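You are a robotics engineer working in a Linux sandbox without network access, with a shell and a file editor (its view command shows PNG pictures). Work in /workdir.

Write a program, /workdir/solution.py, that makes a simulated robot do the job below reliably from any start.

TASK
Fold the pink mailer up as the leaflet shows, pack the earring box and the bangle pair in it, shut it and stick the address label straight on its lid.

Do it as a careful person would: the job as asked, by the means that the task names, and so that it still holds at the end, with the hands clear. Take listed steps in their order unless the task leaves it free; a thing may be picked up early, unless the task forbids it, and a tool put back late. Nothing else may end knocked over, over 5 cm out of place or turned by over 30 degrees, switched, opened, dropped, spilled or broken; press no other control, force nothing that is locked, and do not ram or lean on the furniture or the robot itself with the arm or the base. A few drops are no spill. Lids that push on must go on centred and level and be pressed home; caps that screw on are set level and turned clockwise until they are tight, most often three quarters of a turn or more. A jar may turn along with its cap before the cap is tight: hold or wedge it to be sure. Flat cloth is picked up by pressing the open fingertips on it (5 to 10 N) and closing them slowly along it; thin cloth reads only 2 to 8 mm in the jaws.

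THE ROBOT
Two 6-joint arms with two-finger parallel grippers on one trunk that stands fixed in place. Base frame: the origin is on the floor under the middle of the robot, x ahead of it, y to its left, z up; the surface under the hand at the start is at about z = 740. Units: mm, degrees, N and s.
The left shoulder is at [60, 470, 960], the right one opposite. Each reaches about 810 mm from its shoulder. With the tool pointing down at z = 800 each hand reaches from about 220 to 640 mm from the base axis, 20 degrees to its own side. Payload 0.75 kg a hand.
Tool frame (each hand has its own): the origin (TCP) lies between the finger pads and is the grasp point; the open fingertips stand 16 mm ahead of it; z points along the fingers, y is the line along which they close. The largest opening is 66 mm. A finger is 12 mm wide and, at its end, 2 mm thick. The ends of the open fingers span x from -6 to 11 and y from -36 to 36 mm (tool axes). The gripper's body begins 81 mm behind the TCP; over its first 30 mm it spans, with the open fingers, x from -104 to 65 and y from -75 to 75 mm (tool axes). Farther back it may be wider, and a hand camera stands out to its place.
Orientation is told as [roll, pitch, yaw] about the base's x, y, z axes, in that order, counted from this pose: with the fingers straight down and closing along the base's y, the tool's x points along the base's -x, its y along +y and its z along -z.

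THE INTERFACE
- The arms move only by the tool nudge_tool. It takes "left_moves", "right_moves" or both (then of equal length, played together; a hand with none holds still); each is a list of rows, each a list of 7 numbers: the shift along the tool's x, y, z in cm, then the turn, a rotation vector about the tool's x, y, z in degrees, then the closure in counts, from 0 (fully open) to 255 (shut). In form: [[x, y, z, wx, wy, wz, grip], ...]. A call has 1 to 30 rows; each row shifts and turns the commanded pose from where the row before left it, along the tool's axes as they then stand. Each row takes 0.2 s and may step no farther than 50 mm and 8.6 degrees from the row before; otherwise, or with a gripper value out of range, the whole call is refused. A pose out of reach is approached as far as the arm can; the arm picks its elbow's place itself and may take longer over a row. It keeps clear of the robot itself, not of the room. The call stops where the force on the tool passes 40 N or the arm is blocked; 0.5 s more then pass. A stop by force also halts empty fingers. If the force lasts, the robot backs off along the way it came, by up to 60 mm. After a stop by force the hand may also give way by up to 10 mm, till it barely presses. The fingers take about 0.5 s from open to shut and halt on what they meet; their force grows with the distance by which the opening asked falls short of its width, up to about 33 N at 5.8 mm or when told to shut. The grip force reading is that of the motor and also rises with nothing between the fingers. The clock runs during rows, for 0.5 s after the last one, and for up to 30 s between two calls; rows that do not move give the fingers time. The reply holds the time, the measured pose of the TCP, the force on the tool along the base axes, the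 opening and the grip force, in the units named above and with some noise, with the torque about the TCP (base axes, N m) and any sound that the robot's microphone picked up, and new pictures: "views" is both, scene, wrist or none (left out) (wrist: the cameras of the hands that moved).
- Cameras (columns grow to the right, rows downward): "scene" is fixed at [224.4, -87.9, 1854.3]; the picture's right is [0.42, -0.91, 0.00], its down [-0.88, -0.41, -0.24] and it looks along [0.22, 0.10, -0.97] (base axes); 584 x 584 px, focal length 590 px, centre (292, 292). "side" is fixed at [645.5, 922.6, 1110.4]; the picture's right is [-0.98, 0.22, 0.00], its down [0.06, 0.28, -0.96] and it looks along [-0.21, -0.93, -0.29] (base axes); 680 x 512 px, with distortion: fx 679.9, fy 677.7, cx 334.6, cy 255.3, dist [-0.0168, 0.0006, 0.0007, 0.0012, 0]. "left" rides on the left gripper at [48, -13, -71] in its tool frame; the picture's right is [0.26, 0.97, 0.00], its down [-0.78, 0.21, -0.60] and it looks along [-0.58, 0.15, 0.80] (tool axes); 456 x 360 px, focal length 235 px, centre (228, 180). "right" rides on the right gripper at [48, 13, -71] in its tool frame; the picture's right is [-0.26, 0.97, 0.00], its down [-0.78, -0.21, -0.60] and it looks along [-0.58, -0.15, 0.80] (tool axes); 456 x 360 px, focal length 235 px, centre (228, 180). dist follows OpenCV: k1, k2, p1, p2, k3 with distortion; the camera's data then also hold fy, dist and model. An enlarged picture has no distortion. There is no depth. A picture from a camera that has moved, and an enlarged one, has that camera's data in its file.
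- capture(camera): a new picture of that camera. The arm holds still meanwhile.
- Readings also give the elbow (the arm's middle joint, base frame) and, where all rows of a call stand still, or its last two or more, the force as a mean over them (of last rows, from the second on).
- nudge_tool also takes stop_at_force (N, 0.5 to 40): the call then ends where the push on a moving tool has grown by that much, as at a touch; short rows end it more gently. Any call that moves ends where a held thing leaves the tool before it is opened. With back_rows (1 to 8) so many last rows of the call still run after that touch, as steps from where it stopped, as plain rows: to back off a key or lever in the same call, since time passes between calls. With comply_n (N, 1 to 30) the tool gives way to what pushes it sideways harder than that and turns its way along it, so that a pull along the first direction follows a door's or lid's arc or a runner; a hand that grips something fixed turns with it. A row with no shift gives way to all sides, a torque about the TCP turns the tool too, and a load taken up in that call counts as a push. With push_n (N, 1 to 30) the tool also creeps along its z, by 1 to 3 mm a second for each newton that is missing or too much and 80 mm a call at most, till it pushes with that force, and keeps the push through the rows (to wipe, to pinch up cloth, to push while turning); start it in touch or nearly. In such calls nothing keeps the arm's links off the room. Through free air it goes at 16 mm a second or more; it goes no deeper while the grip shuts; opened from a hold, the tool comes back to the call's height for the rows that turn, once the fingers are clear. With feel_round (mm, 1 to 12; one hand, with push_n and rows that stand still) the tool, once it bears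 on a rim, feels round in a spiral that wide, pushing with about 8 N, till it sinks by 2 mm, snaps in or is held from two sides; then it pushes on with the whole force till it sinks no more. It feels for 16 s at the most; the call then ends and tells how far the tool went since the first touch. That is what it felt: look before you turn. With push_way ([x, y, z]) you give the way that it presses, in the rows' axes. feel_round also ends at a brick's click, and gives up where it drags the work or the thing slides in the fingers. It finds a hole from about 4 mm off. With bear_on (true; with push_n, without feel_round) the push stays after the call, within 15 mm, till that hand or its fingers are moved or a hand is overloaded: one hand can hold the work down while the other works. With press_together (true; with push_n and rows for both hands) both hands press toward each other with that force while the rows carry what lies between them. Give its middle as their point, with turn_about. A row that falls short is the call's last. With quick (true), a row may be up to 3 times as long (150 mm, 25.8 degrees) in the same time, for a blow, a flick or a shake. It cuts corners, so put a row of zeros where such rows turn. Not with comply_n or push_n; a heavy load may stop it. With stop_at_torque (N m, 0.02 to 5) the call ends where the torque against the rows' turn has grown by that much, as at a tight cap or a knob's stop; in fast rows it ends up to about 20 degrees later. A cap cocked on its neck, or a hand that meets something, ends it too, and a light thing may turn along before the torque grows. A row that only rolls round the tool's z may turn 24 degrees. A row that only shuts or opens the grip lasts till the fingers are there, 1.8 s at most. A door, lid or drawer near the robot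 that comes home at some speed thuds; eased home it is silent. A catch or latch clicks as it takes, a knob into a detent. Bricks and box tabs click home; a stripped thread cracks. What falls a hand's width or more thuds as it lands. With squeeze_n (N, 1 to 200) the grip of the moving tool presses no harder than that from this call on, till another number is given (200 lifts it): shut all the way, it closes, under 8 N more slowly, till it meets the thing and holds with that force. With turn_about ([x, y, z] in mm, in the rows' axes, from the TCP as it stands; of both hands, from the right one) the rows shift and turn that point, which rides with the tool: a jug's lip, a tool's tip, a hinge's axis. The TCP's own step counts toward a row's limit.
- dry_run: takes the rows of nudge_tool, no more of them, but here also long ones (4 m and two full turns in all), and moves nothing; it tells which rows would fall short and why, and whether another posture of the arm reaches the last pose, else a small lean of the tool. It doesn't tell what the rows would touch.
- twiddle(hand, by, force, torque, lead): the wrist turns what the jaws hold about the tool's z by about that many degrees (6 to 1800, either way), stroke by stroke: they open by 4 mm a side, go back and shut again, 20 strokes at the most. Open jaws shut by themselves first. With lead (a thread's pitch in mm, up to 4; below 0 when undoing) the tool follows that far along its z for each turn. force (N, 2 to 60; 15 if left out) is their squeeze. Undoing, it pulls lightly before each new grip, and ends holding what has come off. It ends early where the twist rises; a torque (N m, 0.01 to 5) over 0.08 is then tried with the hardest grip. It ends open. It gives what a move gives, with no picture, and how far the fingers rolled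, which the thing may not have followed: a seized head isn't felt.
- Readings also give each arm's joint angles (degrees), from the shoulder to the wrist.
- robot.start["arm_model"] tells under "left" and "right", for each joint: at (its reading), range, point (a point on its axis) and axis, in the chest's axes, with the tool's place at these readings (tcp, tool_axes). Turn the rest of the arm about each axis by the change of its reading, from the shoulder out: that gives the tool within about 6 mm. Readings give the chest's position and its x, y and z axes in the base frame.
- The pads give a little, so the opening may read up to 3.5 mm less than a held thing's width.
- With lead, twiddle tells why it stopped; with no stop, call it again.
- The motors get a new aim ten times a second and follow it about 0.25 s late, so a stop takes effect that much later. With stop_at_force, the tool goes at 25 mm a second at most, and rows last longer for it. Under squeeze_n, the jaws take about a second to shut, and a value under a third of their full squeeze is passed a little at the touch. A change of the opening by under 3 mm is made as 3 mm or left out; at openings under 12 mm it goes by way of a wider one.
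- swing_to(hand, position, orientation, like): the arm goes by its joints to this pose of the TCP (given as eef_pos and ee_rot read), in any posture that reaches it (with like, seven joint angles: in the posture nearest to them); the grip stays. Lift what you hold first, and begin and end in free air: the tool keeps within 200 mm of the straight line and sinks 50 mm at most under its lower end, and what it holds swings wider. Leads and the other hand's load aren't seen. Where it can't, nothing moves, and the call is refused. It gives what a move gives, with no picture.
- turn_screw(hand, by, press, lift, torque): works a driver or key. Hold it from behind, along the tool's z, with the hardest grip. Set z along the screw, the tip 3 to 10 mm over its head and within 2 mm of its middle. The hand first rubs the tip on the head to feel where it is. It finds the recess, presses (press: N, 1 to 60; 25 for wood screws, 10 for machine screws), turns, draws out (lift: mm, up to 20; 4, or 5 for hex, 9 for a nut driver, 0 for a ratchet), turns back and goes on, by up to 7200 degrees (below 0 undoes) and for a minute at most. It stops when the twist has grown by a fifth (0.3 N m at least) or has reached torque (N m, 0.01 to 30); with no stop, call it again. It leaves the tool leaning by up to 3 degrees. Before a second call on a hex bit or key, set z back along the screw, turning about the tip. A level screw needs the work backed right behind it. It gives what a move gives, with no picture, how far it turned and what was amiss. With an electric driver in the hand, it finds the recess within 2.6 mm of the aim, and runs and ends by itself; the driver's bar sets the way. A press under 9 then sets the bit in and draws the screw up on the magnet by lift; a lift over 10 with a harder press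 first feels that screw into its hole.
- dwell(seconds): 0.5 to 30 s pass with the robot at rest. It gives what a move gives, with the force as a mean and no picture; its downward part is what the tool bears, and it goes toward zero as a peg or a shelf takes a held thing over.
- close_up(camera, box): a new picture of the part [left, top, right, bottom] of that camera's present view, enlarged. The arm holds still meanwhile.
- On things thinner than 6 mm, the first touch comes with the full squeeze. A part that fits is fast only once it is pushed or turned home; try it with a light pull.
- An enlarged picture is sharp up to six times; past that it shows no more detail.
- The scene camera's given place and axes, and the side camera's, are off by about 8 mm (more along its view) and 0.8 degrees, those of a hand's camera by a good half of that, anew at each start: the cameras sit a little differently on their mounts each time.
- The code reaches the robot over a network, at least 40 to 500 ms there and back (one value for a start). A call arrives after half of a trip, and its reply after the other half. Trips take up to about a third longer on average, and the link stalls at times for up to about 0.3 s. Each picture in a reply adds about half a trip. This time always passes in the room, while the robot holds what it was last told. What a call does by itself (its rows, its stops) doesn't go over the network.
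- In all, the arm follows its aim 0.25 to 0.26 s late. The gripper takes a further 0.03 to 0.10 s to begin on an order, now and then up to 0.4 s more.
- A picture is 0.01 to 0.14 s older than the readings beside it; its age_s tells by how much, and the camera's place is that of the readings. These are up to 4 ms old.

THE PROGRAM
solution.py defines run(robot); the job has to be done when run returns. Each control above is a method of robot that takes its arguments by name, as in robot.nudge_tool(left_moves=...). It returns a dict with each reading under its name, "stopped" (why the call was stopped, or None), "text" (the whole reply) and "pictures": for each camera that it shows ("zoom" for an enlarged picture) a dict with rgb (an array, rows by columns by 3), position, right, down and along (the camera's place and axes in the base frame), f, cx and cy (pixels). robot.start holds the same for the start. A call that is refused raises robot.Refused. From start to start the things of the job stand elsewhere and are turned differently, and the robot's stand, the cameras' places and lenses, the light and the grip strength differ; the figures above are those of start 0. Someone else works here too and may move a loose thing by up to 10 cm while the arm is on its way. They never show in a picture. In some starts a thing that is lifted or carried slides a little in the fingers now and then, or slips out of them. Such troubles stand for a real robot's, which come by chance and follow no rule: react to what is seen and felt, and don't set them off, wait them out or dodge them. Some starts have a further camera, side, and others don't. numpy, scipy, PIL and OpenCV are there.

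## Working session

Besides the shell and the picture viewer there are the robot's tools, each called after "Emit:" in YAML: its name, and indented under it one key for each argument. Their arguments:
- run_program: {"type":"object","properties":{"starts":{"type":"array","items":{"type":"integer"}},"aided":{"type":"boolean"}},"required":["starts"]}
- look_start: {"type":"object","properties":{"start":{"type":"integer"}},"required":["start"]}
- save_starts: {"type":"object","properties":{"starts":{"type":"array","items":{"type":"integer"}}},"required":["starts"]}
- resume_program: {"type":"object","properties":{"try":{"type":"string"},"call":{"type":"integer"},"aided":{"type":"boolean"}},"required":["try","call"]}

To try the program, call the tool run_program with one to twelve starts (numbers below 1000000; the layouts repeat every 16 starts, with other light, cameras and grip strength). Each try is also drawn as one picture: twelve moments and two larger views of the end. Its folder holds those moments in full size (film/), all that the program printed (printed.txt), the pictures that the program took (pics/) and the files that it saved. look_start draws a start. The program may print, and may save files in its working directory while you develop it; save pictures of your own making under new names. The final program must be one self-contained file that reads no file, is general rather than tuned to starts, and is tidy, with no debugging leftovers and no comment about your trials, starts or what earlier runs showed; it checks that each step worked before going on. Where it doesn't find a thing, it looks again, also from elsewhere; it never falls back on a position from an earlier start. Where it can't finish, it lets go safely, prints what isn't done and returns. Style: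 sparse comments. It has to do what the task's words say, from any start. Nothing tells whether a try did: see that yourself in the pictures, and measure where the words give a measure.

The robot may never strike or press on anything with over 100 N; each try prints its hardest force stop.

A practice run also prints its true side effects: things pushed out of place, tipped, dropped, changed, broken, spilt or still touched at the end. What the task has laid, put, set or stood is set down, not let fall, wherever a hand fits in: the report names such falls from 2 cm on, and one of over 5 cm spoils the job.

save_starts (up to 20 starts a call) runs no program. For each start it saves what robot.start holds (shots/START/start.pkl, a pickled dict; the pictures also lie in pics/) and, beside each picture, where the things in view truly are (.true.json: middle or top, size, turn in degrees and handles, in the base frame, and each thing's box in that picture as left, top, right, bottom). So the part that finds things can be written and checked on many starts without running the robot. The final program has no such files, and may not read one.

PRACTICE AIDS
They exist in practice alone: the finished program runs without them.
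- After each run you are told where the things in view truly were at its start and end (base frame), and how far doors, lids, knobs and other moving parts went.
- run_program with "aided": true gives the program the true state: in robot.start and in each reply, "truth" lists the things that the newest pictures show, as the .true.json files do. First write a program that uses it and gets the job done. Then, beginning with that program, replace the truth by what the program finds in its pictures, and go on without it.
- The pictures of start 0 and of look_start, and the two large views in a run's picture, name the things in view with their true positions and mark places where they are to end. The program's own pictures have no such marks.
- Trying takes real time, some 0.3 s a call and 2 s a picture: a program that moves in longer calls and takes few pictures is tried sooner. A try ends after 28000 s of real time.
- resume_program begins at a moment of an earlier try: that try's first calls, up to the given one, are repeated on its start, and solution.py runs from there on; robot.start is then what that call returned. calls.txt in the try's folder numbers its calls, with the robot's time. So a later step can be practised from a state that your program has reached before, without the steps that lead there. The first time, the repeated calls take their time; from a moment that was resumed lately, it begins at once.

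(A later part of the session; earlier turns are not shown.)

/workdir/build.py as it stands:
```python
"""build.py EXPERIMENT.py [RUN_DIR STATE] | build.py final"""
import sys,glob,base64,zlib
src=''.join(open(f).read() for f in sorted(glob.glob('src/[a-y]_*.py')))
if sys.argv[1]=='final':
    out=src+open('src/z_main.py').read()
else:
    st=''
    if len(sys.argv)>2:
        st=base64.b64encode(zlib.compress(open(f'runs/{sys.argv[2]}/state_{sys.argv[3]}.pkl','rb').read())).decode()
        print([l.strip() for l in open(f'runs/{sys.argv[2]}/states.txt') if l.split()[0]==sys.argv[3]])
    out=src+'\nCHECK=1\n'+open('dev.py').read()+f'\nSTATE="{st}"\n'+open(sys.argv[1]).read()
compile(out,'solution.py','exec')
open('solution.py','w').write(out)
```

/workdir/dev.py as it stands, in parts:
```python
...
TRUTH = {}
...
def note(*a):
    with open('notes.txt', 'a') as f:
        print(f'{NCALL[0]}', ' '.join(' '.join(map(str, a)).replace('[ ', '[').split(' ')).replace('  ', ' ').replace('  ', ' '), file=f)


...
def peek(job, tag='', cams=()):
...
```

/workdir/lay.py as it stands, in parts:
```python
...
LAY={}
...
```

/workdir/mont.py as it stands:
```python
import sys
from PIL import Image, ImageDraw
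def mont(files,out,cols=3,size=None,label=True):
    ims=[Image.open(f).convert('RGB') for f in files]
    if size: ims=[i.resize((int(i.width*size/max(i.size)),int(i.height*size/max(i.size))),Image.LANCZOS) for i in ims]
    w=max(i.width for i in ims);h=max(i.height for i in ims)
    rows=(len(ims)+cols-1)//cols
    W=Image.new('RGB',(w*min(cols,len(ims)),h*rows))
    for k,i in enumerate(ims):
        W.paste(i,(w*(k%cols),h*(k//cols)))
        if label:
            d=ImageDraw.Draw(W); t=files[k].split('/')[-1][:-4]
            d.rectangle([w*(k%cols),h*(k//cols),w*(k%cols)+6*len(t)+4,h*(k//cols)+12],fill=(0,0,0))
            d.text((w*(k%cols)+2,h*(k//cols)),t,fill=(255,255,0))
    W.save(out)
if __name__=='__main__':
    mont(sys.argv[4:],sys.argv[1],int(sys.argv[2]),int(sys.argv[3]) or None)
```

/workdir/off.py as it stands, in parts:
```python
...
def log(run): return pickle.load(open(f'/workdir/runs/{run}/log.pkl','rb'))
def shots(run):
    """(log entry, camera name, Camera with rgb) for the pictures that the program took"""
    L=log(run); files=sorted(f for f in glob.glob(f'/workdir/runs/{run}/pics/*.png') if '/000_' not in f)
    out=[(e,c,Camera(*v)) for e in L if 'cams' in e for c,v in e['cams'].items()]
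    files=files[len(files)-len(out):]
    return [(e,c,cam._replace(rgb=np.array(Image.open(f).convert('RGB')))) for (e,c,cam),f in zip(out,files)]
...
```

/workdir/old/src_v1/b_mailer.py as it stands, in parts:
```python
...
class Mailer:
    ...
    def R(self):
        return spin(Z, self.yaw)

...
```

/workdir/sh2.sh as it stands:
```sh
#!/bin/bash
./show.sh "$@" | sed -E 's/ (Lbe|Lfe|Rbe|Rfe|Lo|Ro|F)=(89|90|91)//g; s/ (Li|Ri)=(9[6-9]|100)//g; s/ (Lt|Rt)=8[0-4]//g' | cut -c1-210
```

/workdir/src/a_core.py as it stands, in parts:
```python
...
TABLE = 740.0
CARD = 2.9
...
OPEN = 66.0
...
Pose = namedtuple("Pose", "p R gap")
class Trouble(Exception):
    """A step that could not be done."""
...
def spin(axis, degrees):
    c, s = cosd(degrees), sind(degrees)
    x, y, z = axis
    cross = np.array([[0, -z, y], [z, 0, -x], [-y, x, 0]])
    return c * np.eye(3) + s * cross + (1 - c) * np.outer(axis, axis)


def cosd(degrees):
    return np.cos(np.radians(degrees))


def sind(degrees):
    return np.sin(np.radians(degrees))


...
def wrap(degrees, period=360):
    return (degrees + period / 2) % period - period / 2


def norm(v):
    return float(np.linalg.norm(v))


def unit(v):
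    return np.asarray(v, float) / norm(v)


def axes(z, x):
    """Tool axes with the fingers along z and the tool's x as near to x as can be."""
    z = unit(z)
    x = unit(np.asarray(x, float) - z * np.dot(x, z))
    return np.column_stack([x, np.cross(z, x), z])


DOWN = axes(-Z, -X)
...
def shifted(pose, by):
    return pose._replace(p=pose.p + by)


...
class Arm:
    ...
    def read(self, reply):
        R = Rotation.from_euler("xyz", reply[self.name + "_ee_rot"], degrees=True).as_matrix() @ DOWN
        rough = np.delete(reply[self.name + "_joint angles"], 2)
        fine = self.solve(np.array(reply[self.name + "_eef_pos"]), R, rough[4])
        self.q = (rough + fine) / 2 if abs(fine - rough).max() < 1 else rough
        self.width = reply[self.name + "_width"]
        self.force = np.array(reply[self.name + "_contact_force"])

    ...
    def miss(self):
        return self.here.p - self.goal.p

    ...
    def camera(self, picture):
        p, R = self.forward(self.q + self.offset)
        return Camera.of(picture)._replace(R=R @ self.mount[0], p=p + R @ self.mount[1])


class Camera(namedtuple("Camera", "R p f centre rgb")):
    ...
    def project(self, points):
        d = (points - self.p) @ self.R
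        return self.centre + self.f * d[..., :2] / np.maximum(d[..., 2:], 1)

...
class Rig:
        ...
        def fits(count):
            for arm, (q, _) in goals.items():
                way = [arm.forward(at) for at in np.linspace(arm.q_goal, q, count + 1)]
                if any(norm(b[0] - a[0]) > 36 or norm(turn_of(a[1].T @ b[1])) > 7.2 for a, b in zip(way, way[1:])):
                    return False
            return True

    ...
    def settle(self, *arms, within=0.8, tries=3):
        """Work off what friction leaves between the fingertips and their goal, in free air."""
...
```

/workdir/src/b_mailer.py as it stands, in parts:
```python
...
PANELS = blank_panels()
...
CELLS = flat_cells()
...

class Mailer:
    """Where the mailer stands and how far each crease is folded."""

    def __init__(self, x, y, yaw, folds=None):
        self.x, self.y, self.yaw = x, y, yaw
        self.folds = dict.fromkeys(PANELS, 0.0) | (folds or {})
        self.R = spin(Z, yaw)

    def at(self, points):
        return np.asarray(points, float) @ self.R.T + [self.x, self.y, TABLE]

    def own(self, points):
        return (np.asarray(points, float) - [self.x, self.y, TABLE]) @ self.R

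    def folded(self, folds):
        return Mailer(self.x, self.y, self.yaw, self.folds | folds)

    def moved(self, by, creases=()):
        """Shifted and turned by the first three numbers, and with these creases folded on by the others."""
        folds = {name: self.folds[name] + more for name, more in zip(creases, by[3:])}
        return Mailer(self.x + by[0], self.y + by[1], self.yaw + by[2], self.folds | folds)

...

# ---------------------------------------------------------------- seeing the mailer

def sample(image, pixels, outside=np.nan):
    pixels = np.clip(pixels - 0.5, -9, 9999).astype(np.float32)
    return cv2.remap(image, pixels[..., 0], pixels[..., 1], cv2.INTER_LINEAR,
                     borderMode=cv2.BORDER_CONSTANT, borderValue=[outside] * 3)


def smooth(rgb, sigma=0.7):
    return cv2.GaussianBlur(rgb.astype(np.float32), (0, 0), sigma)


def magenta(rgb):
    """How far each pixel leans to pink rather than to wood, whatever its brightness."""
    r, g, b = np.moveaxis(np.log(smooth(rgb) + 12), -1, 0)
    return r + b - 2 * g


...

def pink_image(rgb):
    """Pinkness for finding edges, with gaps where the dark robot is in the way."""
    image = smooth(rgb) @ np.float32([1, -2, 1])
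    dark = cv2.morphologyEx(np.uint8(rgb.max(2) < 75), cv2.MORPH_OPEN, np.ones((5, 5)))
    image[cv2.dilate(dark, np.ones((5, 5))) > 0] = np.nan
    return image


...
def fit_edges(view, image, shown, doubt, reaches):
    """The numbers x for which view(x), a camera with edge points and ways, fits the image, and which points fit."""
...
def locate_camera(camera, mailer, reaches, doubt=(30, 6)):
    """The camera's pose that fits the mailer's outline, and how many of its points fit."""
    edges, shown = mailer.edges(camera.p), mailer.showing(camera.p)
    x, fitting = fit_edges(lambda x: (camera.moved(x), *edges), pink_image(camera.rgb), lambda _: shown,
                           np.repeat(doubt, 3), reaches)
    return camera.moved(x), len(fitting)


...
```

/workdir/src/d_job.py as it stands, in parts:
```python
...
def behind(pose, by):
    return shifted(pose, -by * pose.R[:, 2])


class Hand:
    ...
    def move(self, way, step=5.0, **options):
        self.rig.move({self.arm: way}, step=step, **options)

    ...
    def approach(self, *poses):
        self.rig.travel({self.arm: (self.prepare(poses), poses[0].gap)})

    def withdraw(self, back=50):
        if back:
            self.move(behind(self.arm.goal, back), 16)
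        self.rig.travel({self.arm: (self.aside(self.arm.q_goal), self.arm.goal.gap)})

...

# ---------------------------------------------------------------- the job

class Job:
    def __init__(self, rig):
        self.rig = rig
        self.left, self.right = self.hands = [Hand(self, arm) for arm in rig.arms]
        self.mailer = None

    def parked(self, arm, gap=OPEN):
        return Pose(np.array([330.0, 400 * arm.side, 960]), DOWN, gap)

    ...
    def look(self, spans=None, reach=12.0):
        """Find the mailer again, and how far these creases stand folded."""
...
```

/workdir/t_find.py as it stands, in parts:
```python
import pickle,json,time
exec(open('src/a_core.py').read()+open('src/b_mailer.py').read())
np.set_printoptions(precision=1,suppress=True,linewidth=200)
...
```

View /workdir/a.png

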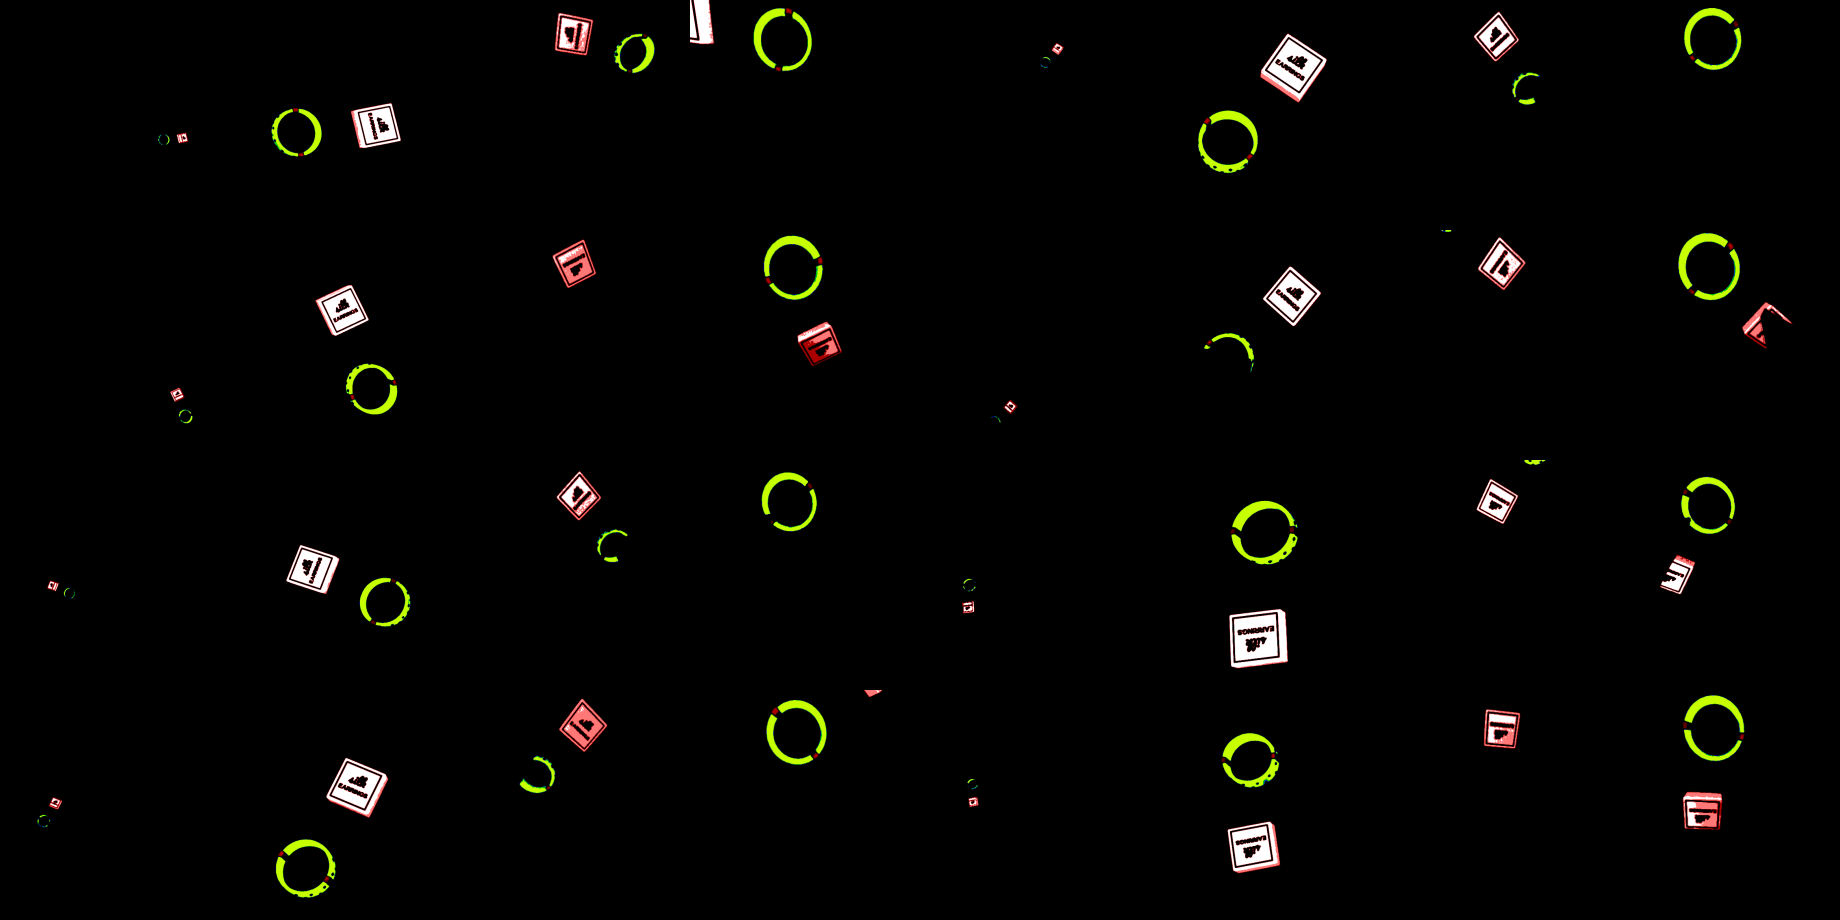

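```bash
cd /workdir; cp -r src old/src_0100; python3 - <<'E'
import re
s=open('src/b_mailer.py').read()
s=s.replace('''class Mailer:
    """Where the mailer stands and how far each crease is folded."""

    def __init__(self, x, y, yaw, folds=None):
        self.x, self.y, self.yaw = x, y, yaw
        self.folds = dict.fromkeys(PANELS, 0.0) | (folds or {})
        self.R = spin(Z, yaw)

    def at(self, points):
        return np.asarray(points, float) @ self.R.T + [self.x, self.y, TABLE]

    def own(self, points):
        return (np.asarray(points, float) - [self.x, self.y, TABLE]) @ self.R
''','''class Place:
    """Where a thing stands and how it is turned."""

    z = TABLE

    def __init__(self, x, y, yaw, z=TABLE):
        self.x, self.y, self.yaw, self.z = x, y, yaw, z
        self.R = spin(Z, yaw)

    @property
    def p(self):
        return np.array([self.x, self.y, self.z])

    def at(self, points):
        return np.asarray(points, float) @ self.R.T + self.p

    def own(self, points):
        return (np.asarray(points, float) - self.p) @ self.R


class Mailer(Place):
    """Where the mailer stands and how far each crease is folded."""

    def __init__(self, x, y, yaw, folds=None):
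        super().__init__(x, y, yaw)
        self.folds = dict.fromkeys(PANELS, 0.0) | (folds or {})
''')
old=s[s.index('def magenta(rgb):'):s.index('def pink_image(rgb):')]
new='''def log_colours(rgb):
    return np.moveaxis(np.log(smooth(rgb) + 12), -1, 0)


def search(camera, image, z, pattern, reach, yaws, method=cv2.TM_CCORR):
    """How well a pattern(x, y) fits the image at best, laid on the level plane at z, and where."""
    xs, ys = np.arange(-220.0, 980, CELL), np.arange(-780.0, 780, CELL)
    grid = np.dstack([*np.meshgrid(xs, ys), np.full((len(ys), len(xs)), z)])
    level = sample(np.float32(image), camera.project(grid), 0)
    cells = int(reach / CELL)
    j, i = np.meshgrid(*[CELL * np.arange(-cells, cells + 1)] * 2)
    best = (-np.inf,)
    for yaw in yaws:
        turned = np.float32(pattern(i * sind(yaw) + j * cosd(yaw), i * cosd(yaw) - j * sind(yaw)))
        _, score, _, place = cv2.minMaxLoc(cv2.matchTemplate(level, turned, method))
        best = max(best, (score, yaw, place))
    score, yaw, (column, row) = best
    return score, Place(xs[column + cells], ys[row + cells], wrap(yaw), z)


def find_blank(camera):
    """The flat blank in a picture of the whole table, or None."""
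    r, g, b = log_colours(camera.rgb)
    pink = np.where(camera.rgb.max(2) > 95, np.clip((r + b - 2 * g - 0.05) / 0.12, -1, 1), 0)
    cells = np.uint8(CELLS > 0)
    shape = np.float32(2.5 * cells - 1.5 * cv2.dilate(cells, np.ones((29, 29), np.uint8)))
    score, place = search(camera, pink, TABLE + CARD, lambda x, y: sample(shape, np.dstack([x + 230.5, y + 130.5]), 0),
                          288, range(0, 360, 3))
    return Mailer(place.x, place.y, place.yaw) if score * CELL ** 2 > 0.3 * cells.sum() else None


'''
s=s.replace(old,new).replace('''# ---------------------------------------------------------------- seeing the mailer
''','''# ---------------------------------------------------------------- seeing the mailer

CELL = 4.0

''')
open('src/b_mailer.py','w').write(s)
E
cat > src/c_things.py <<'E'


# ---------------------------------------------------------------- seeing the goods and the label

BOARD = TABLE + 11
FEEDER = TABLE + 75

Shape = namedtuple("Shape", "name corners height tint")


def purple(rgb):
    r, g, b = log_colours(rgb)
    return np.clip(np.minimum(r, b) - g, 0, 0.5) * 200


def teal(rgb):
    r, g, b = log_colours(rgb)
    return np.clip(np.minimum(g, b) - r + 0.2, 0, 0.9) * 110


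def white(rgb):
    return smooth(rgb).min(2)


def rectangle(half, near, far):
    return np.array([(-half, near, 0), (half, near, 0), (half, far, 0), (-half, far, 0)], float)


EARRING_BOX = Shape("earring box", rectangle(25, -25, 25), 19, purple)
BANGLES = Shape("bangle pair", np.array([(30.5 * cosd(a), 30.5 * sind(a), 0) for a in range(0, 360, 10)]), 19, teal)
LABEL = Shape("address label", rectangle(25, -35, 35), 0, white)


def rim(corners, spacing=3.0):
    """Points along a closed outline, and its way at each."""
    sides = [(a, b, int(norm(b - a) / spacing)) for a, b in zip(corners, np.roll(corners, -1, 0))]
    return map(np.array, zip(*[(a + (k + 0.5) / count * (b - a), unit(b - a)) for a, b, count in sides for k in range(count)]))


def locate_shape(camera, shape, place, reach):
    """The place near the given one, at its height, where the shape's outline fits the picture; and the share that fits."""
    points, ways = rim(shape.corners)
    facing = (np.cross(ways, Z) * (place.own(camera.p) - points)).sum(1) > 0
    points[~facing, 2] = shape.height
    sight = camera.p - place.at(shape.height / 2 * Z)
    scale = camera.f / norm(sight)

    def view(x):
        moved = Place(place.x + x[0], place.y + x[1], place.yaw + x[2], place.z)
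        return camera, moved.at(points) + x[3] * sight, ways @ moved.R.T

    blot = cv2.getStructuringElement(cv2.MORPH_ELLIPSE, [int(2 * scale) * 2 + 1] * 2)
    x, fitting = fit_edges(view, cv2.morphologyEx(shape.tint(camera.rgb), cv2.MORPH_CLOSE, blot), lambda _: points[:, 2] >= 0,
                           np.array([reach, reach, 2 * reach, 0.06]), np.maximum(scale * np.geomspace(reach, 2.4, 5), 2.5))
    by = x[:2] / (1 - x[3])
    return Place(place.x + by[0], place.y + by[1], place.yaw + x[2], place.z), len(fitting) / len(points)


def on_feeder(x, y):
    """The colours of the label on its feeder, seen from above."""
    colours = np.where(((abs(x) < 56) & (y > -4))[..., None], (65, 68, 72), (170, 125, 75))
    return np.where(((abs(x) < 25) & (abs(y) < 35))[..., None], 210, colours)


def find_shape(camera, shape, z):
    """Where a shape with its foot at z is in the picture, or None."""
    if shape is LABEL:
        score, place = search(camera, camera.rgb, z, on_feeder, 56, range(0, 360, 10), cv2.TM_CCOEFF_NORMED)
        seen, yaws = score > 0.6, [place.yaw]
    else:
        score, place = search(camera, shape.tint(camera.rgb) > 55, z + 10, lambda x, y: 1 - np.hypot(x, y).clip(33, 43) / 43, 44, [0])
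        seen, yaws = score > 3, (0, 30, 60)
    place, share = max((locate_shape(camera, shape, Place(place.x, place.y, yaw, z), 9) for yaw in yaws), key=lambda fit: fit[1])
    return place if seen and share > 0.55 else None
E
cat > t12.py <<'E'
from lay import *
import time
def truth_cam_err(): pass
for n in (16,17,18,21,25,27,31,44):
    S=shots(f'042_start{n}'); T=LAY[n%16]; out=[]
    b=find_blank(S[0][2]); cam,_=locate_camera(S[0][2],Mailer(*T['pink mailer']['centre'][:2],T['pink mailer']['yaw']),(16,12,8,5,3,2),(8,0.8))
    print(n,'blank',b and np.round([b.x,b.y,b.yaw]),T['pink mailer']['centre'][:2],T['pink mailer']['yaw'])
    for sh,z,ks in ((EARRING_BOX,BOARD,(0,1,3)),(BANGLES,BOARD,(0,1,4)),(LABEL,FEEDER,(0,2,5))):
        t=T[sh.name]; out=[]
        for k in ks:
            c=S[k][2]
            if k<3: c=c._replace(R=cam.R,p=cam.p)
            t0=time.time(); p=find_shape(c,sh,z)
            out.append('None' if p is None else f"{p.x-t['centre'][0]:.1f},{p.y-t['centre'][1]:.1f},{wrap(p.yaw-t['yaw'],360 if sh is LABEL else 90):.1f} s{locate_shape(c,sh,p,3)[1]:.2f}")
        print('   ',sh.name[:6],' | '.join(out),f'{time.time()-t0:.2f}s')
E
python3 t12.py
```

```text
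16 blank [ 376.   68. -108.] [354.0, 76.0] -108.0
    earrin -0.8,-0.3,-0.0 s1.00 | -0.8,-0.5,-0.2 s1.00 | -1.2,7.9,-0.6 s1.00 0.05s
    bangle -1.1,0.3,0.0 s0.92 | -1.3,0.3,-0.0 s0.92 | -0.3,6.9,-0.0 s0.89 0.04s
    addres 1.3,2.2,0.5 s1.00 | 1.2,2.1,0.5 s1.00 | 4.4,4.0,3.9 s0.97 0.63s
17 blank [296.  48. -78.] [290.0, 32.0] -78.0
    earrin 2.9,-1.5,-0.5 s0.98 | 2.4,-1.7,0.1 s1.00 | 1.1,0.6,-4.5 s1.00 0.05s
    bangle 1.8,-0.3,36.0 s0.78 | 1.9,-0.3,36.0 s0.81 | 6.3,-3.9,36.0 s0.89 0.04s
    addres -4.1,1.2,-0.1 s0.99 | -4.2,1.1,-0.2 s0.97 | 3.5,2.7,0.7 s1.00 0.61s
18 blank [372.  64. -60.] [357.0, 43.0] -62.0
    earrin -0.5,-0.7,-0.0 s1.00 | -0.5,-1.2,-0.1 s1.00 | 4.3,5.1,-8.2 s1.00 0.04s
    bangle -0.3,-0.6,-42.0 s0.81 | -0.5,-0.9,-42.0 s0.86 | 3.0,-4.7,-42.0 s0.94 0.04s
    addres -1.7,0.6,-0.4 s1.00 | -1.7,0.6,-0.3 s1.00 | -7.8,-0.4,1.1 s0.96 0.62s
21 blank [ 320.  -16. -111.] [293.0, -3.0] -112.0
    earrin -2.5,-0.7,-3.0 s0.89 | -1.8,-1.1,-0.0 s1.00 | 5.5,-6.1,-2.8 s1.00 0.05s
    bangle None | None | 2.6,0.1,27.0 s0.89 0.04s
    addres 1.3,2.2,0.2 s1.00 | 1.2,2.1,0.2 s1.00 | -5.9,-4.1,-3.5 s0.86 0.68s
25 blank [260.  84. -93.] [270.0, 81.0] -93.0
    earrin -2.2,-0.3,0.8 s0.92 | -1.9,-0.3,0.1 s1.00 | 1.2,-0.5,1.7 s1.00 0.05s
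    bangle -1.3,0.4,38.0 s0.92 | -1.2,0.5,38.0 s0.86 | 3.5,1.5,38.0 s0.92 0.04s
    addres 1.4,1.8,0.2 s1.00 | 1.5,1.8,-0.1 s1.00 | -9.9,-2.2,1.1 s0.83 0.65s
27 blank [360.  64. -81.] [358.0, 52.0] -80.0
    earrin 2.9,-1.1,0.3 s0.78 | 2.9,-1.2,-0.4 s1.00 | -5.4,-1.4,3.8 s1.00 0.05s
    bangle 2.6,-0.1,23.0 s0.78 | 2.4,-0.5,23.0 s0.83 | -3.8,3.0,23.0 s0.86 0.04s
    addres -2.3,1.8,-0.9 s1.00 | -2.4,1.8,-0.9 s1.00 | 0.3,0.7,0.5 s0.96 0.63s
31 blank [ 360. -116. -108.] [382.0, -136.0] -109.0
    earrin -0.9,-4.2,-0.1 s0.69 | 1.7,-3.4,-0.1 s1.00 | 3.9,-5.3,-1.0 s1.00 0.04s
    bangle 3.6,-2.3,31.0 s0.86 | 3.5,-2.1,31.0 s0.83 | 2.6,-4.2,31.0 s0.92 0.04s
    addres -1.8,0.7,0.2 s1.00 | -1.8,0.6,0.1 s1.00 | 3.0,6.2,-2.4 s0.94 0.63s
44 blank [336. -84. -81.] [327.0, -100.0] -82.0
    earrin 1.7,-1.7,0.8 s0.89 | 2.3,-1.2,0.3 s1.00 | 0.3,-6.5,-0.4 s1.00 0.05s
    bangle 2.1,-1.6,-4.0 s0.78 | 2.1,-2.1,-4.0 s0.81 | 1.6,-4.1,-4.0 s0.94 0.04s
    addres -2.7,2.4,-0.6 s1.00 | -2.6,2.4,-0.6 s1.00 | 2.9,-4.6,1.5 s0.96 0.63s
```

```bash
cd /workdir; python3 - <<'E'
s=open('src/c_things.py').read()
old=s[s.index('def locate_shape'):s.index('def on_feeder')]
new='''def locate_shape(camera, shape, place, reach, levels=None):
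    """The place near the given one where the shape's outline fits the picture, and the share of it that fits.

    Its foot is put at that of the levels which suits its size in the picture best.
    """
    points, ways = rim(shape.corners)
    facing = (np.cross(ways, Z) * (place.own(camera.p) - points)).sum(1) > 0
    points[~facing, 2] = shape.height
    middle = place.at(shape.height / 2 * Z)
    scale = camera.f / norm(camera.p - middle)

    def moved(x):
        p = place.p + [x[0], x[1], 0]
        p = p + x[3] * (camera.p - p - shape.height / 2 * Z)
        return Place(p[0], p[1], place.yaw + x[2], p[2])

    blot = cv2.getStructuringElement(cv2.MORPH_ELLIPSE, [int(2 * scale) * 2 + 1] * 2)
    x, fitting = fit_edges(lambda x: (camera, moved(x).at(points), ways @ moved(x).R.T),
                           cv2.morphologyEx(shape.tint(camera.rgb), cv2.MORPH_CLOSE, blot), lambda _: np.ones(len(points)),
                           np.array([reach, reach, 2 * reach, 0.06]), np.maximum(scale * np.geomspace(reach, 2.4, 5), 2.5))
    level = min(levels or [place.z], key=lambda z: abs(z - moved(x).z))
    x[3] = (level - place.z) / (camera.p - middle)[2]
    return moved(x), len(fitting) / len(points)


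'''
s=s.replace(old,new)
old=s[s.index('def find_shape'):]
new='''def find_shape(camera, shape, *levels):
    """Where in the picture a shape stands on one of these levels, or None."""
    z = levels[0]
    if shape is LABEL:
        score, place = search(camera, camera.rgb, z, on_feeder, 56, range(0, 360, 10), cv2.TM_CCOEFF_NORMED)
        seen, yaws = score > 0.6, [place.yaw]
    else:
        score, place = search(camera, shape.tint(camera.rgb) > 55, z + 10, lambda x, y: np.clip(4 - np.hypot(x, y) / 11, 0, 1), 44, [0])
        seen, yaws = score > 15, (0, 30, 60)
    if not seen:
        return None
    place = max((locate_shape(camera, shape, Place(place.x, place.y, yaw, z), 10) for yaw in yaws), key=lambda fit: fit[1])[0]
    place, share = locate_shape(camera, shape, place, 4, levels)
    return place if share > 0.55 else None
'''
s=s.replace(old,new)
open('src/c_things.py','w').write(s)
E
cat > t12.py <<'E'
from lay import *
import time
for n in (16,17,18,21,25,27,31,44):
    S=shots(f'042_start{n}'); T=LAY[n%16]; out=[]
    cam,_=locate_camera(S[0][2],Mailer(*T['pink mailer']['centre'][:2],T['pink mailer']['yaw']),(16,12,8,5,3,2),(8,0.8))
    for sh,z,ks in ((EARRING_BOX,BOARD,(0,1,3)),(BANGLES,BOARD,(0,1,4)),(LABEL,FEEDER,(0,2,5))):
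        t=T[sh.name]; out=[]
        for k in ks:
            c=S[k][2]
            if k<3: c=c._replace(R=cam.R,p=cam.p)
            p=find_shape(c,sh,*([z] if k<3 else [z]+list(z+np.arange(-20,20,.5))))
            out.append('None' if p is None else f"{p.x-t['centre'][0]:.1f},{p.y-t['centre'][1]:.1f},{p.z-z:.1f} {wrap(p.yaw-t['yaw'],360 if sh is LABEL else 90)*(sh is not BANGLES):.1f} s{locate_shape(c,sh,p,3)[1]:.2f}")
        print(n,sh.name[:6],' | '.join(out))
E
python3 t12.py
```

```text
16 earrin -0.7,-0.3,0.0 0.0 s1.00 | -0.8,-0.5,0.0 -0.2 s1.00 | -1.1,7.9,-0.5 -0.6 s1.00
16 bangle -1.1,0.3,0.0 0.0 s0.92 | -1.3,0.3,0.0 -0.0 s0.92 | -0.3,6.8,1.0 -0.0 s0.89
16 addres 1.3,2.2,0.0 0.5 s1.00 | 1.2,2.1,0.0 0.5 s1.00 | 1.8,4.2,6.5 3.9 s0.97
17 earrin 2.9,-1.5,0.0 -0.5 s0.98 | 2.4,-1.7,0.0 0.1 s1.00 | 1.1,0.7,0.5 -4.5 s1.00
17 bangle 1.7,-0.3,0.0 0.0 s0.78 | 1.9,-0.3,0.0 0.0 s0.81 | 6.2,-4.0,3.5 0.0 s0.89
17 addres -4.1,1.2,0.0 -0.1 s0.99 | -4.2,1.1,0.0 -0.2 s0.97 | 4.5,2.6,-2.5 0.7 s1.00
18 earrin -0.5,-0.7,0.0 0.0 s1.00 | -0.5,-1.2,0.0 -0.1 s1.00 | 4.2,5.1,1.5 -8.2 s1.00
18 bangle -0.3,-0.6,0.0 -0.0 s0.81 | -0.5,-0.9,0.0 -0.0 s0.86 | 3.0,-4.8,2.5 -0.0 s0.94
18 addres -1.7,0.6,0.0 -0.4 s1.00 | -1.7,0.6,0.0 -0.3 s1.00 | -11.3,0.2,10.0 1.1 s0.96
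21 earrin -2.0,-0.9,0.0 -0.2 s0.89 | -1.8,-1.1,0.0 -0.0 s1.00 | 4.8,-5.3,9.0 -2.8 s1.00
21 bangle None | None | 2.5,-0.4,10.0 0.0 s0.89
21 addres 1.3,2.2,0.0 0.1 s1.00 | 1.2,2.1,0.0 0.2 s1.00 | -3.5,-4.7,-7.0 -3.5 s0.86
25 earrin -2.2,-0.3,0.0 0.7 s0.92 | -1.9,-0.3,0.0 0.1 s1.00 | 1.6,-0.9,-5.0 1.7 s1.00
25 bangle -1.3,0.4,0.0 0.0 s0.92 | -1.2,0.5,0.0 0.0 s0.86 | 3.5,1.6,-2.0 0.0 s0.92
25 addres 1.4,1.8,0.0 0.2 s1.00 | 1.5,1.8,0.0 -0.1 s1.00 | -12.3,-1.7,7.5 1.1 s0.85
27 earrin 2.9,-1.1,0.0 0.3 s0.78 | 2.9,-1.2,0.0 -0.4 s1.00 | -5.2,-1.9,-7.5 3.8 s1.00
27 bangle 2.6,-0.1,0.0 0.0 s0.78 | 2.4,-0.5,0.0 0.0 s0.83 | -4.1,3.3,-5.5 0.0 s0.86
27 addres -2.3,1.8,0.0 -0.9 s1.00 | -2.4,1.8,0.0 -0.9 s1.00 | -2.5,1.1,7.5 0.5 s0.97
31 earrin -0.9,-4.2,0.0 -0.1 s0.72 | 1.7,-3.4,0.0 -0.1 s1.00 | 3.4,-4.7,6.0 -1.0 s1.00
31 bangle 3.5,-2.3,0.0 0.0 s0.86 | 3.5,-2.1,0.0 0.0 s0.83 | 2.7,-4.2,7.0 0.0 s0.92
31 addres -1.8,0.7,0.0 0.2 s1.00 | -1.8,0.6,0.0 0.1 s1.00 | 3.2,6.2,-0.5 -2.4 s0.95
44 earrin 1.8,-1.7,0.0 1.0 s0.91 | 2.3,-1.2,0.0 0.3 s1.00 | 0.2,-6.2,3.5 -0.4 s1.00
44 bangle 2.1,-1.6,0.0 -0.0 s0.78 | 2.1,-2.1,0.0 -0.0 s0.81 | 1.6,-4.2,5.0 -0.0 s0.94
44 addres -2.7,2.4,0.0 -0.6 s1.00 | -2.6,2.4,0.0 -0.6 s1.00 | 2.1,-4.5,2.0 1.5 s0.96
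```

```bash
cd /workdir; python3 - <<'E'
s=open('src/c_things.py').read()
s=s.replace("reach, levels=None):","reach, span=0):").replace("Its foot is put at that of the levels which suits its size in the picture best.","Its size in the picture may raise or lower it within the span.")
s=s.replace('''    level = min(levels or [place.z], key=lambda z: abs(z - moved(x).z))
    x[3] = (level - place.z) / (camera.p - middle)[2]
''','''    x[3] = np.clip(x[3], *np.array([-span, span]) / abs(camera.p - middle)[2])
''')
s=s.replace('''def find_shape(camera, shape, *levels):
    """Where in the picture a shape stands on one of these levels, or None."""
    z = levels[0]
''','''def find_shape(camera, shape, z, span=0):
    """Where in the picture a shape stands with its foot at z, or within the span of that; or None."""
''').replace("place, 4, levels)","place, 4, span)").replace("30.5","30.8")
open('src/c_things.py','w').write(s)
s=open('src/d_job.py').read()
s=s.replace('''        return Pose(np.array([330.0, 400 * arm.side, 960]), DOWN, gap)''','''        return Pose(np.array([280.0, 510 * arm.side, 1020]), DOWN, gap)''')
s+='''
    def find(self, shape, hand):
        """Look for a loose thing from ever other places."""
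        arm = hand.arm
        for x, y in ((280, 510), (230, 280), (430, 400)):
            hand.approach(Pose(np.array([x, y * arm.side, 1020.0]), DOWN, OPEN))
            for view in (self.rig.overview, lambda: self.rig.look(arm)):
                place = find_shape(view(), shape, FEEDER if shape is LABEL else BOARD)
                if place:
                    return place
        raise Trouble(f"the {shape.name} is not to be seen")

    def best_grip(self, shape):
        """The thing's place, turned to that of its like sides by which the left hand takes it most easily."""
        arm, place = self.left.arm, self.places[shape.name]
        last = arm.joints(holding(shape, self.mailer, 0), 1)
        others = np.array([self.places[other.name].p for other in GOODS if other is not shape])

        def cost(turned):
            try:
                joints = [arm.joints(behind(holding(shape, turned, 0), back), 1) for back in (0, 70)]
            except Trouble:
                return np.inf
            room = cdist([holding(shape, turned, 0).p + side * GRIPS[shape.name][1] * turned.R[:, 0] / 2 for side in (1, -1)], others)
            return abs(joints[0] - last)[5] + 20 * max(12 - min(map(arm.slack, joints)), 0) + 10 * max(55 - room.min(), 0)

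        turns = range(0, 360, 90 if shape is EARRING_BOX else 15)
        return min((Place(place.x, place.y, place.yaw + more, place.z) for more in turns), key=cost)

    def take(self, shape):
        """Close in on one of the goods till it is seen to lie where it was expected, and grip it."""
        hand, arm = self.left, self.left.arm
        for _ in range(6):
            expected = self.best_grip(shape)
            hand.approach(behind(holding(shape, expected, OPEN), 65), holding(shape, self.mailer, 0))
            place = find_shape(self.rig.look(arm), shape, BOARD - 5, 10)
            note('seen', place and (place.p - expected.p, wrap(place.yaw - expected.yaw, 90), place.z), arm.miss, TRUTH.get(shape.name))
            self.places[shape.name] = place or self.find(shape, hand)
            if not place or norm(place.p - expected.p) > 14:
                continue
            grip = holding(shape, self.best_grip(shape), GRIPS[shape.name][1])
            hand.move(behind(grip, 28), 10)
            self.rig.settle(arm)
            hand.move(grip, 5)
            self.peek("round", ("left",))
            if arm.miss[2] < 5:
                hand.move(grip._replace(gap=0), rest=7, squeeze_n=20)
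                self.peek("gripped", ("left",))
                if abs(arm.width - GRIPS[shape.name][2]) < 4:
                    return
            hand.move([grip, behind(grip, 65)], 10)
        raise Trouble(f"the {shape.name} could not be taken")

    def put(self, shape, x, yaw=0):
        """Carry what the left hand holds into the box, to this x of its own, and let go; gives the place where it then lies."""
        hand, arm = self.left, self.left.arm
        place = Place(*self.mailer.at([x, 6, 0])[:2], self.mailer.yaw + yaw, TABLE + CARD)
        down = holding(shape, place, 0)
        high = down._replace(p=down.p + self.mailer.R @ [0, -8, 88])
        hand.move([arm.goal._replace(p=np.r_[arm.goal.p[:2], high.p[2]]), high], 12)
        self.peek("above", ("left", "side"))
        hand.move(shifted(down, 10 * Z), 8)
        self.rig.settle(arm)
        hand.move(shifted(down, -1.5 * Z), 3)
        self.peek("down", ("left", "side"))
        loose = down._replace(gap=arm.width + 8)
        hand.move(loose, 3, rest=2, squeeze_n=200)
        hand.move([shifted(loose, 30 * Z), high._replace(gap=OPEN)], 8)
        place = find_shape(self.rig.look(arm), shape, TABLE + CARD)
        note('lies', place and (self.mailer.own(place.p), wrap(place.yaw - self.mailer.yaw, 90)), TRUTH.get(shape.name) and self.mailer.own(TRUTH[shape.name]['centre']))
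        return place

    def push_aside(self, place):
        """Push the earring box to the right end of the mailer."""
        def tips(at, z):
            return Pose(self.mailer.at([at - 33, y, z]), self.mailer.R @ LEANING, 0)

        x, y, _ = self.mailer.own(place.p)
        self.left.move([tips(x - 9, 75), tips(x - 9, 9)], 10)
        self.left.move(tips(37.5, 9), 3)
        self.peek("pushed", ("left",))
        self.left.move([tips(30, 9), tips(30, 90)], 10)
'''
s=s.replace('''# ---------------------------------------------------------------- the job
''','''GOODS = EARRING_BOX, BANGLES
LEANING = axes([0, sind(16), -cosd(16)], Y)
# For each of the goods: the fingertips' point on it, their opening on the way there, and what they read when holding it.
GRIPS = {EARRING_BOX.name: ([0, 2, 5], OPEN, 49), BANGLES.name: ([28.3, 2, 8], 28, 5)}


def holding(shape, place, gap):
    """The grip on one of the goods: the jaws along the place's x, and leaning away from an open lid behind it."""
    return Pose(place.at(GRIPS[shape.name][0]), place.R @ LEANING, gap)


# ---------------------------------------------------------------- the job
''').replace("        self.mailer = None\n","        self.mailer = None\n        self.places = {}\n")
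open('src/d_job.py','w').write(s)
E
cat > x/e28.py <<'E'
def experiment(job):
    L,R=job.hands; job.places={}
    for sh in GOODS: job.places[sh.name]=job.find(sh,L)
    job.take(EARRING_BOX); p=job.put(EARRING_BOX,17); job.mark('box'); job.push_aside(p)
    job.take(BANGLES); job.put(BANGLES,-29.5); L.withdraw(0); job.look(); job.peek('end',([[-90,-70,0],[90,70,0]],))
    for sh in GOODS: note(job.mailer.own(TRUTH[sh.name]['centre']))
E
python3 build.py x/e28.py 039_start4 right; cat show.sh
```

```text
['right 298']
#!/bin/bash
# show.sh RUN [COLS SIZE PATTERN]
cut -c1-260 runs/$1/notes.txt | sed 's/\["right joints allow[^"]*"\]//; s/\["left joints allow[^"]*"\]//; s/np.float64//; s/array//'
N=$(python3 -c "
import pickle
print(sum(len(e.get('cams',{})) for e in pickle.load(open('runs/$1/log.pkl','rb'))))")
python3 mont.py a.png ${2:-3} ${3:-500} $(ls runs/$1/pics/*.png | grep -v /000_ | sort -V | tail -n $N | grep -E "${4:-.}")
```

Emit:
resume_program:
  try: "039_start4"
  call: 298
  aided: true

```text
start 4: the program ran to its end; ended at 740 s after 60 calls; force stops 0; side effects: none; picture: runs/043_start4/film.png
truly, at the start (base frame, mm): pink mailer middle [250.0, -43.0, 741.0], turned -66.0 degrees; earring box middle [342.0, 339.0, 760.0], turned 7.0 degrees; pink mailer inside top [254.0, -41.0, 743.0], turned -66.0 degrees; bangle pair middle [344.0, 234.0, 761.0], turned 1.0 degrees; address label middle [310.0, -379.0, 815.0], turned -73.0 degrees; pink mailer right back ear middle [367.0, -103.0, 741.0], turned to 0.0 degrees (shut 90.0, open 0.0); pink mailer right outer wall middle [297.0, -148.0, 741.0], turned to -0.0 degrees (shut 90.0, open 0.0); pink mailer right wall top middle [312.0, -180.0, 741.0], turned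 to -0.0 degrees (shut 90.0, open 0.0); pink mailer right inner wall middle [326.0, -211.0, 741.0], turned to -0.0 degrees (shut 90.0, open 0.0); pink mailer back wall middle [326.0, -9.0, 741.0], turned to -0.0 degrees (shut 90.0, open 0.0); pink mailer right lid wing middle [439.0, -62.0, 741.0], turned to 0.0 degrees (shut 90.0, open 0.0); pink mailer right front ear middle [218.0, -170.0, 741.0], turned to -0.0 degrees (shut 90.0, open 0.0); pink mailer lid middle [400.0, 24.0, 741.0], turned to -0.0 degrees (shut 90.0, open 0.0); pink mailer front wall middle [175.0, -77.0, 741.0], turned to 0.0 degrees (shut 90.0, open 0.0); pink mailer left back ear middle [283.0, 84.0, 741.0], turned to 0.0 degrees (shut 90.0, open 0.0); pink mailer left outer wall middle [203.0, 62.0, 741.0], turned to -0.0 degrees (shut 90.0, open 0.0)
truly, at the end (base frame, mm): pink mailer middle [374.0, 40.0, 741.0], turned -96.0 degrees; earring box middle [379.0, 4.0, 752.0], turned 0.0 degrees; pink mailer inside top [378.0, 39.0, 743.0], turned -96.0 degrees; bangle pair middle [385.0, 73.0, 753.0], turned -7.0 degrees; address label middle [310.0, -379.0, 815.0], turned -73.0 degrees; label feeder middle [356.0, -365.0, 777.0], turned -73.0 degrees; order board middle [343.0, 284.0, 745.0], turned 1.0 degrees; pink mailer right lid wing middle [416.0, -60.0, 854.0], turned to 0.3 degrees (shut 90.0, open 0.0); pink mailer right wall top middle [365.0, -40.0, 805.0], turned to 80.6 degrees (shut 90.0, open 0.0); pink mailer left lid wing middle [436.0, 129.0, 854.0], turned to -0.0 degrees (shut 90.0, open 0.0); pink mailer right outer wall middle [365.0, -43.0, 773.0], turned to 89.6 degrees (shut 90.0, open 0.0); pink mailer right front ear middle [337.0, -37.0, 772.0], turned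 to 89.5 degrees (shut 90.0, open 0.0); pink mailer right inner wall middle [366.0, -36.0, 775.0], turned to 98.6 degrees (shut 90.0, open 0.0); pink mailer right back ear middle [394.0, -43.0, 772.0], turned to 89.5 degrees (shut 90.0, open 0.0); pink mailer left wall top middle [382.0, 120.0, 805.0], turned to 80.0 degrees (shut 90.0, open 0.0); pink mailer left front ear middle [353.0, 123.0, 772.0], turned to 89.5 degrees (shut 90.0, open 0.0)
truly, parts that move: pink mailer right back ear turns from 90 (shut) to 0 (open) degrees: 0 at the start, 0 to 99 on the way, 89.5 at the end; pink mailer right outer wall turns from 90 (shut) to 0 (open) degrees: -0 at the start, -0 to 90.6 on the way, 89.6 at the end; pink mailer right wall top turns from 90 (shut) to 0 (open) degrees: -0 at the start, -0.1 to 98.3 on the way, 80.6 at the end; pink mailer right inner wall turns from 90 (shut) to 0 (open) degrees: -0 at the start, -0 to 109.1 on the way, 98.6 at the end; pink mailer back wall turns from 90 (shut) to 0 (open) degrees: -0 at the start, -0 to 90.2 on the way, 90.1 at the end; pink mailer right lid wing turns from 90 (shut) to 0 (open) degrees: 0 at the start, 0 to 0.3 on the way, 0.3 at the end; pink mailer right front ear turns from 90 (shut) to 0 (open) degrees: -0 at the start, -0 to 96.4 on the way, 89.5 at the end; pink mailer lid turns from 90 (shut) to 0 (open) degrees: -0 at the start, -0 to 0.6 on the way, 0.6 at the end
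```

```bash
cd /workdir; ./sh2.sh 043_start4 5 340
```

```text
308 seen (([-0.7, 1.5, -3.1]), (-0.25014348252034324), np.float64(747.8607492182947)) [0.4 -0.8 -0.3] {'name': 'earring box', 'centre': [342.0, 339.0, 760.0], 'size': [50.0, 50.0, 19.0], 'yaw': 7.0, 'tilt': 0, 
313 round L [-302. -22.2 11.4] miss [0.6 -0.4 -1.4] w 66.0 F [-1 -2 1] 
314  truth: B=90 Lw=1 | [-6. -3.4 1. ] 1 0
315 gripped L [-302.6 -20.6 11.5] miss [0. 1.2 -1.4] w 48.6 F [0 -1 0] 
316  truth: B=90 Lw=1 | [-6. -3.4 1. ] 1 0
318 above L [15.9 -2.3 92.8] miss [-1.1 -2.3 -3.1] w 48.6 F [-4 -2 1] 
320  truth: B=90 | [-6. -3.4 1. ] 1 0
324 down L [13.4 5.6 5.2] miss [-3.6 -2.4 -1.2] w 48.6 F [-2 -1 1] 
326  truth: B=90 | [-6. -3.4 1. ] 1 0
330 lies (([12.9, 4.5, 2.9]), (0.5267228860568594)) [7.9 2.9 12. ]
332 pushed L [1.9 4.5 9.7] miss [-2.6 -0. 0.7] w 0.0 F [-4 -2 1] 
333  truth: B=90 | [-6. -3.4 1. ] 1 0
337 seen (([-0.9, 1.1, -2.6]), (-0.0035652726197668017), np.float64(748.3712185379205)) [-0.2 -0.2 1.8] {'name': 'bangle pair', 'centre': [344.0, 234.0, 761.0], 'size': [63.0, 63.0, 21.0], 'yaw': 1.0, 'tilt': 0
340 round L [-169.2 -19.1 16.2] miss [-0.2 -0.6 -0.2] w 27.8 F [-2 -2 2] 
341  truth: B=90 Lw=1 | [-6. -3.4 1. ] 1 0
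342 gripped L [-168.5 -16.9 16.4] miss [0.4 1.7 0. ] w 2.9 F [-1 -2 0] 
343  truth: B=90 Lw=1 | [-6. -3.4 1. ] 1 0
344 above L [-2.2 1.2 99.1] miss [-1. 1.2 0.2] w 2.6 F [-4 -1 0] 
346  truth: B=90 Lw=1 | [-6. -3.4 1. ] 1 0
349 down L [-0.2 7.8 9.4] miss [1. -0.2 -0. ] w 2.6 F [-3 -1 1] 
351  truth: B=90 | [-6. -3.4 1. ] 1 0
355 lies (([-28.9, 6.1, 2.9]), (1.0780983307781753)) [-34.1 4.1 13. ]
357 look 377 34 -97.0 n=118 
357  truth: | [-6.1 -3.8 1. ] 1 0
357 end ['2.06 times; it has an f, cx and cy of its own']
358  truth: | [-6.1 -3.8 1. ] 1 0
358 [29.1 5.5 12. ]
358 [-40.2 3.1 13. ]
```

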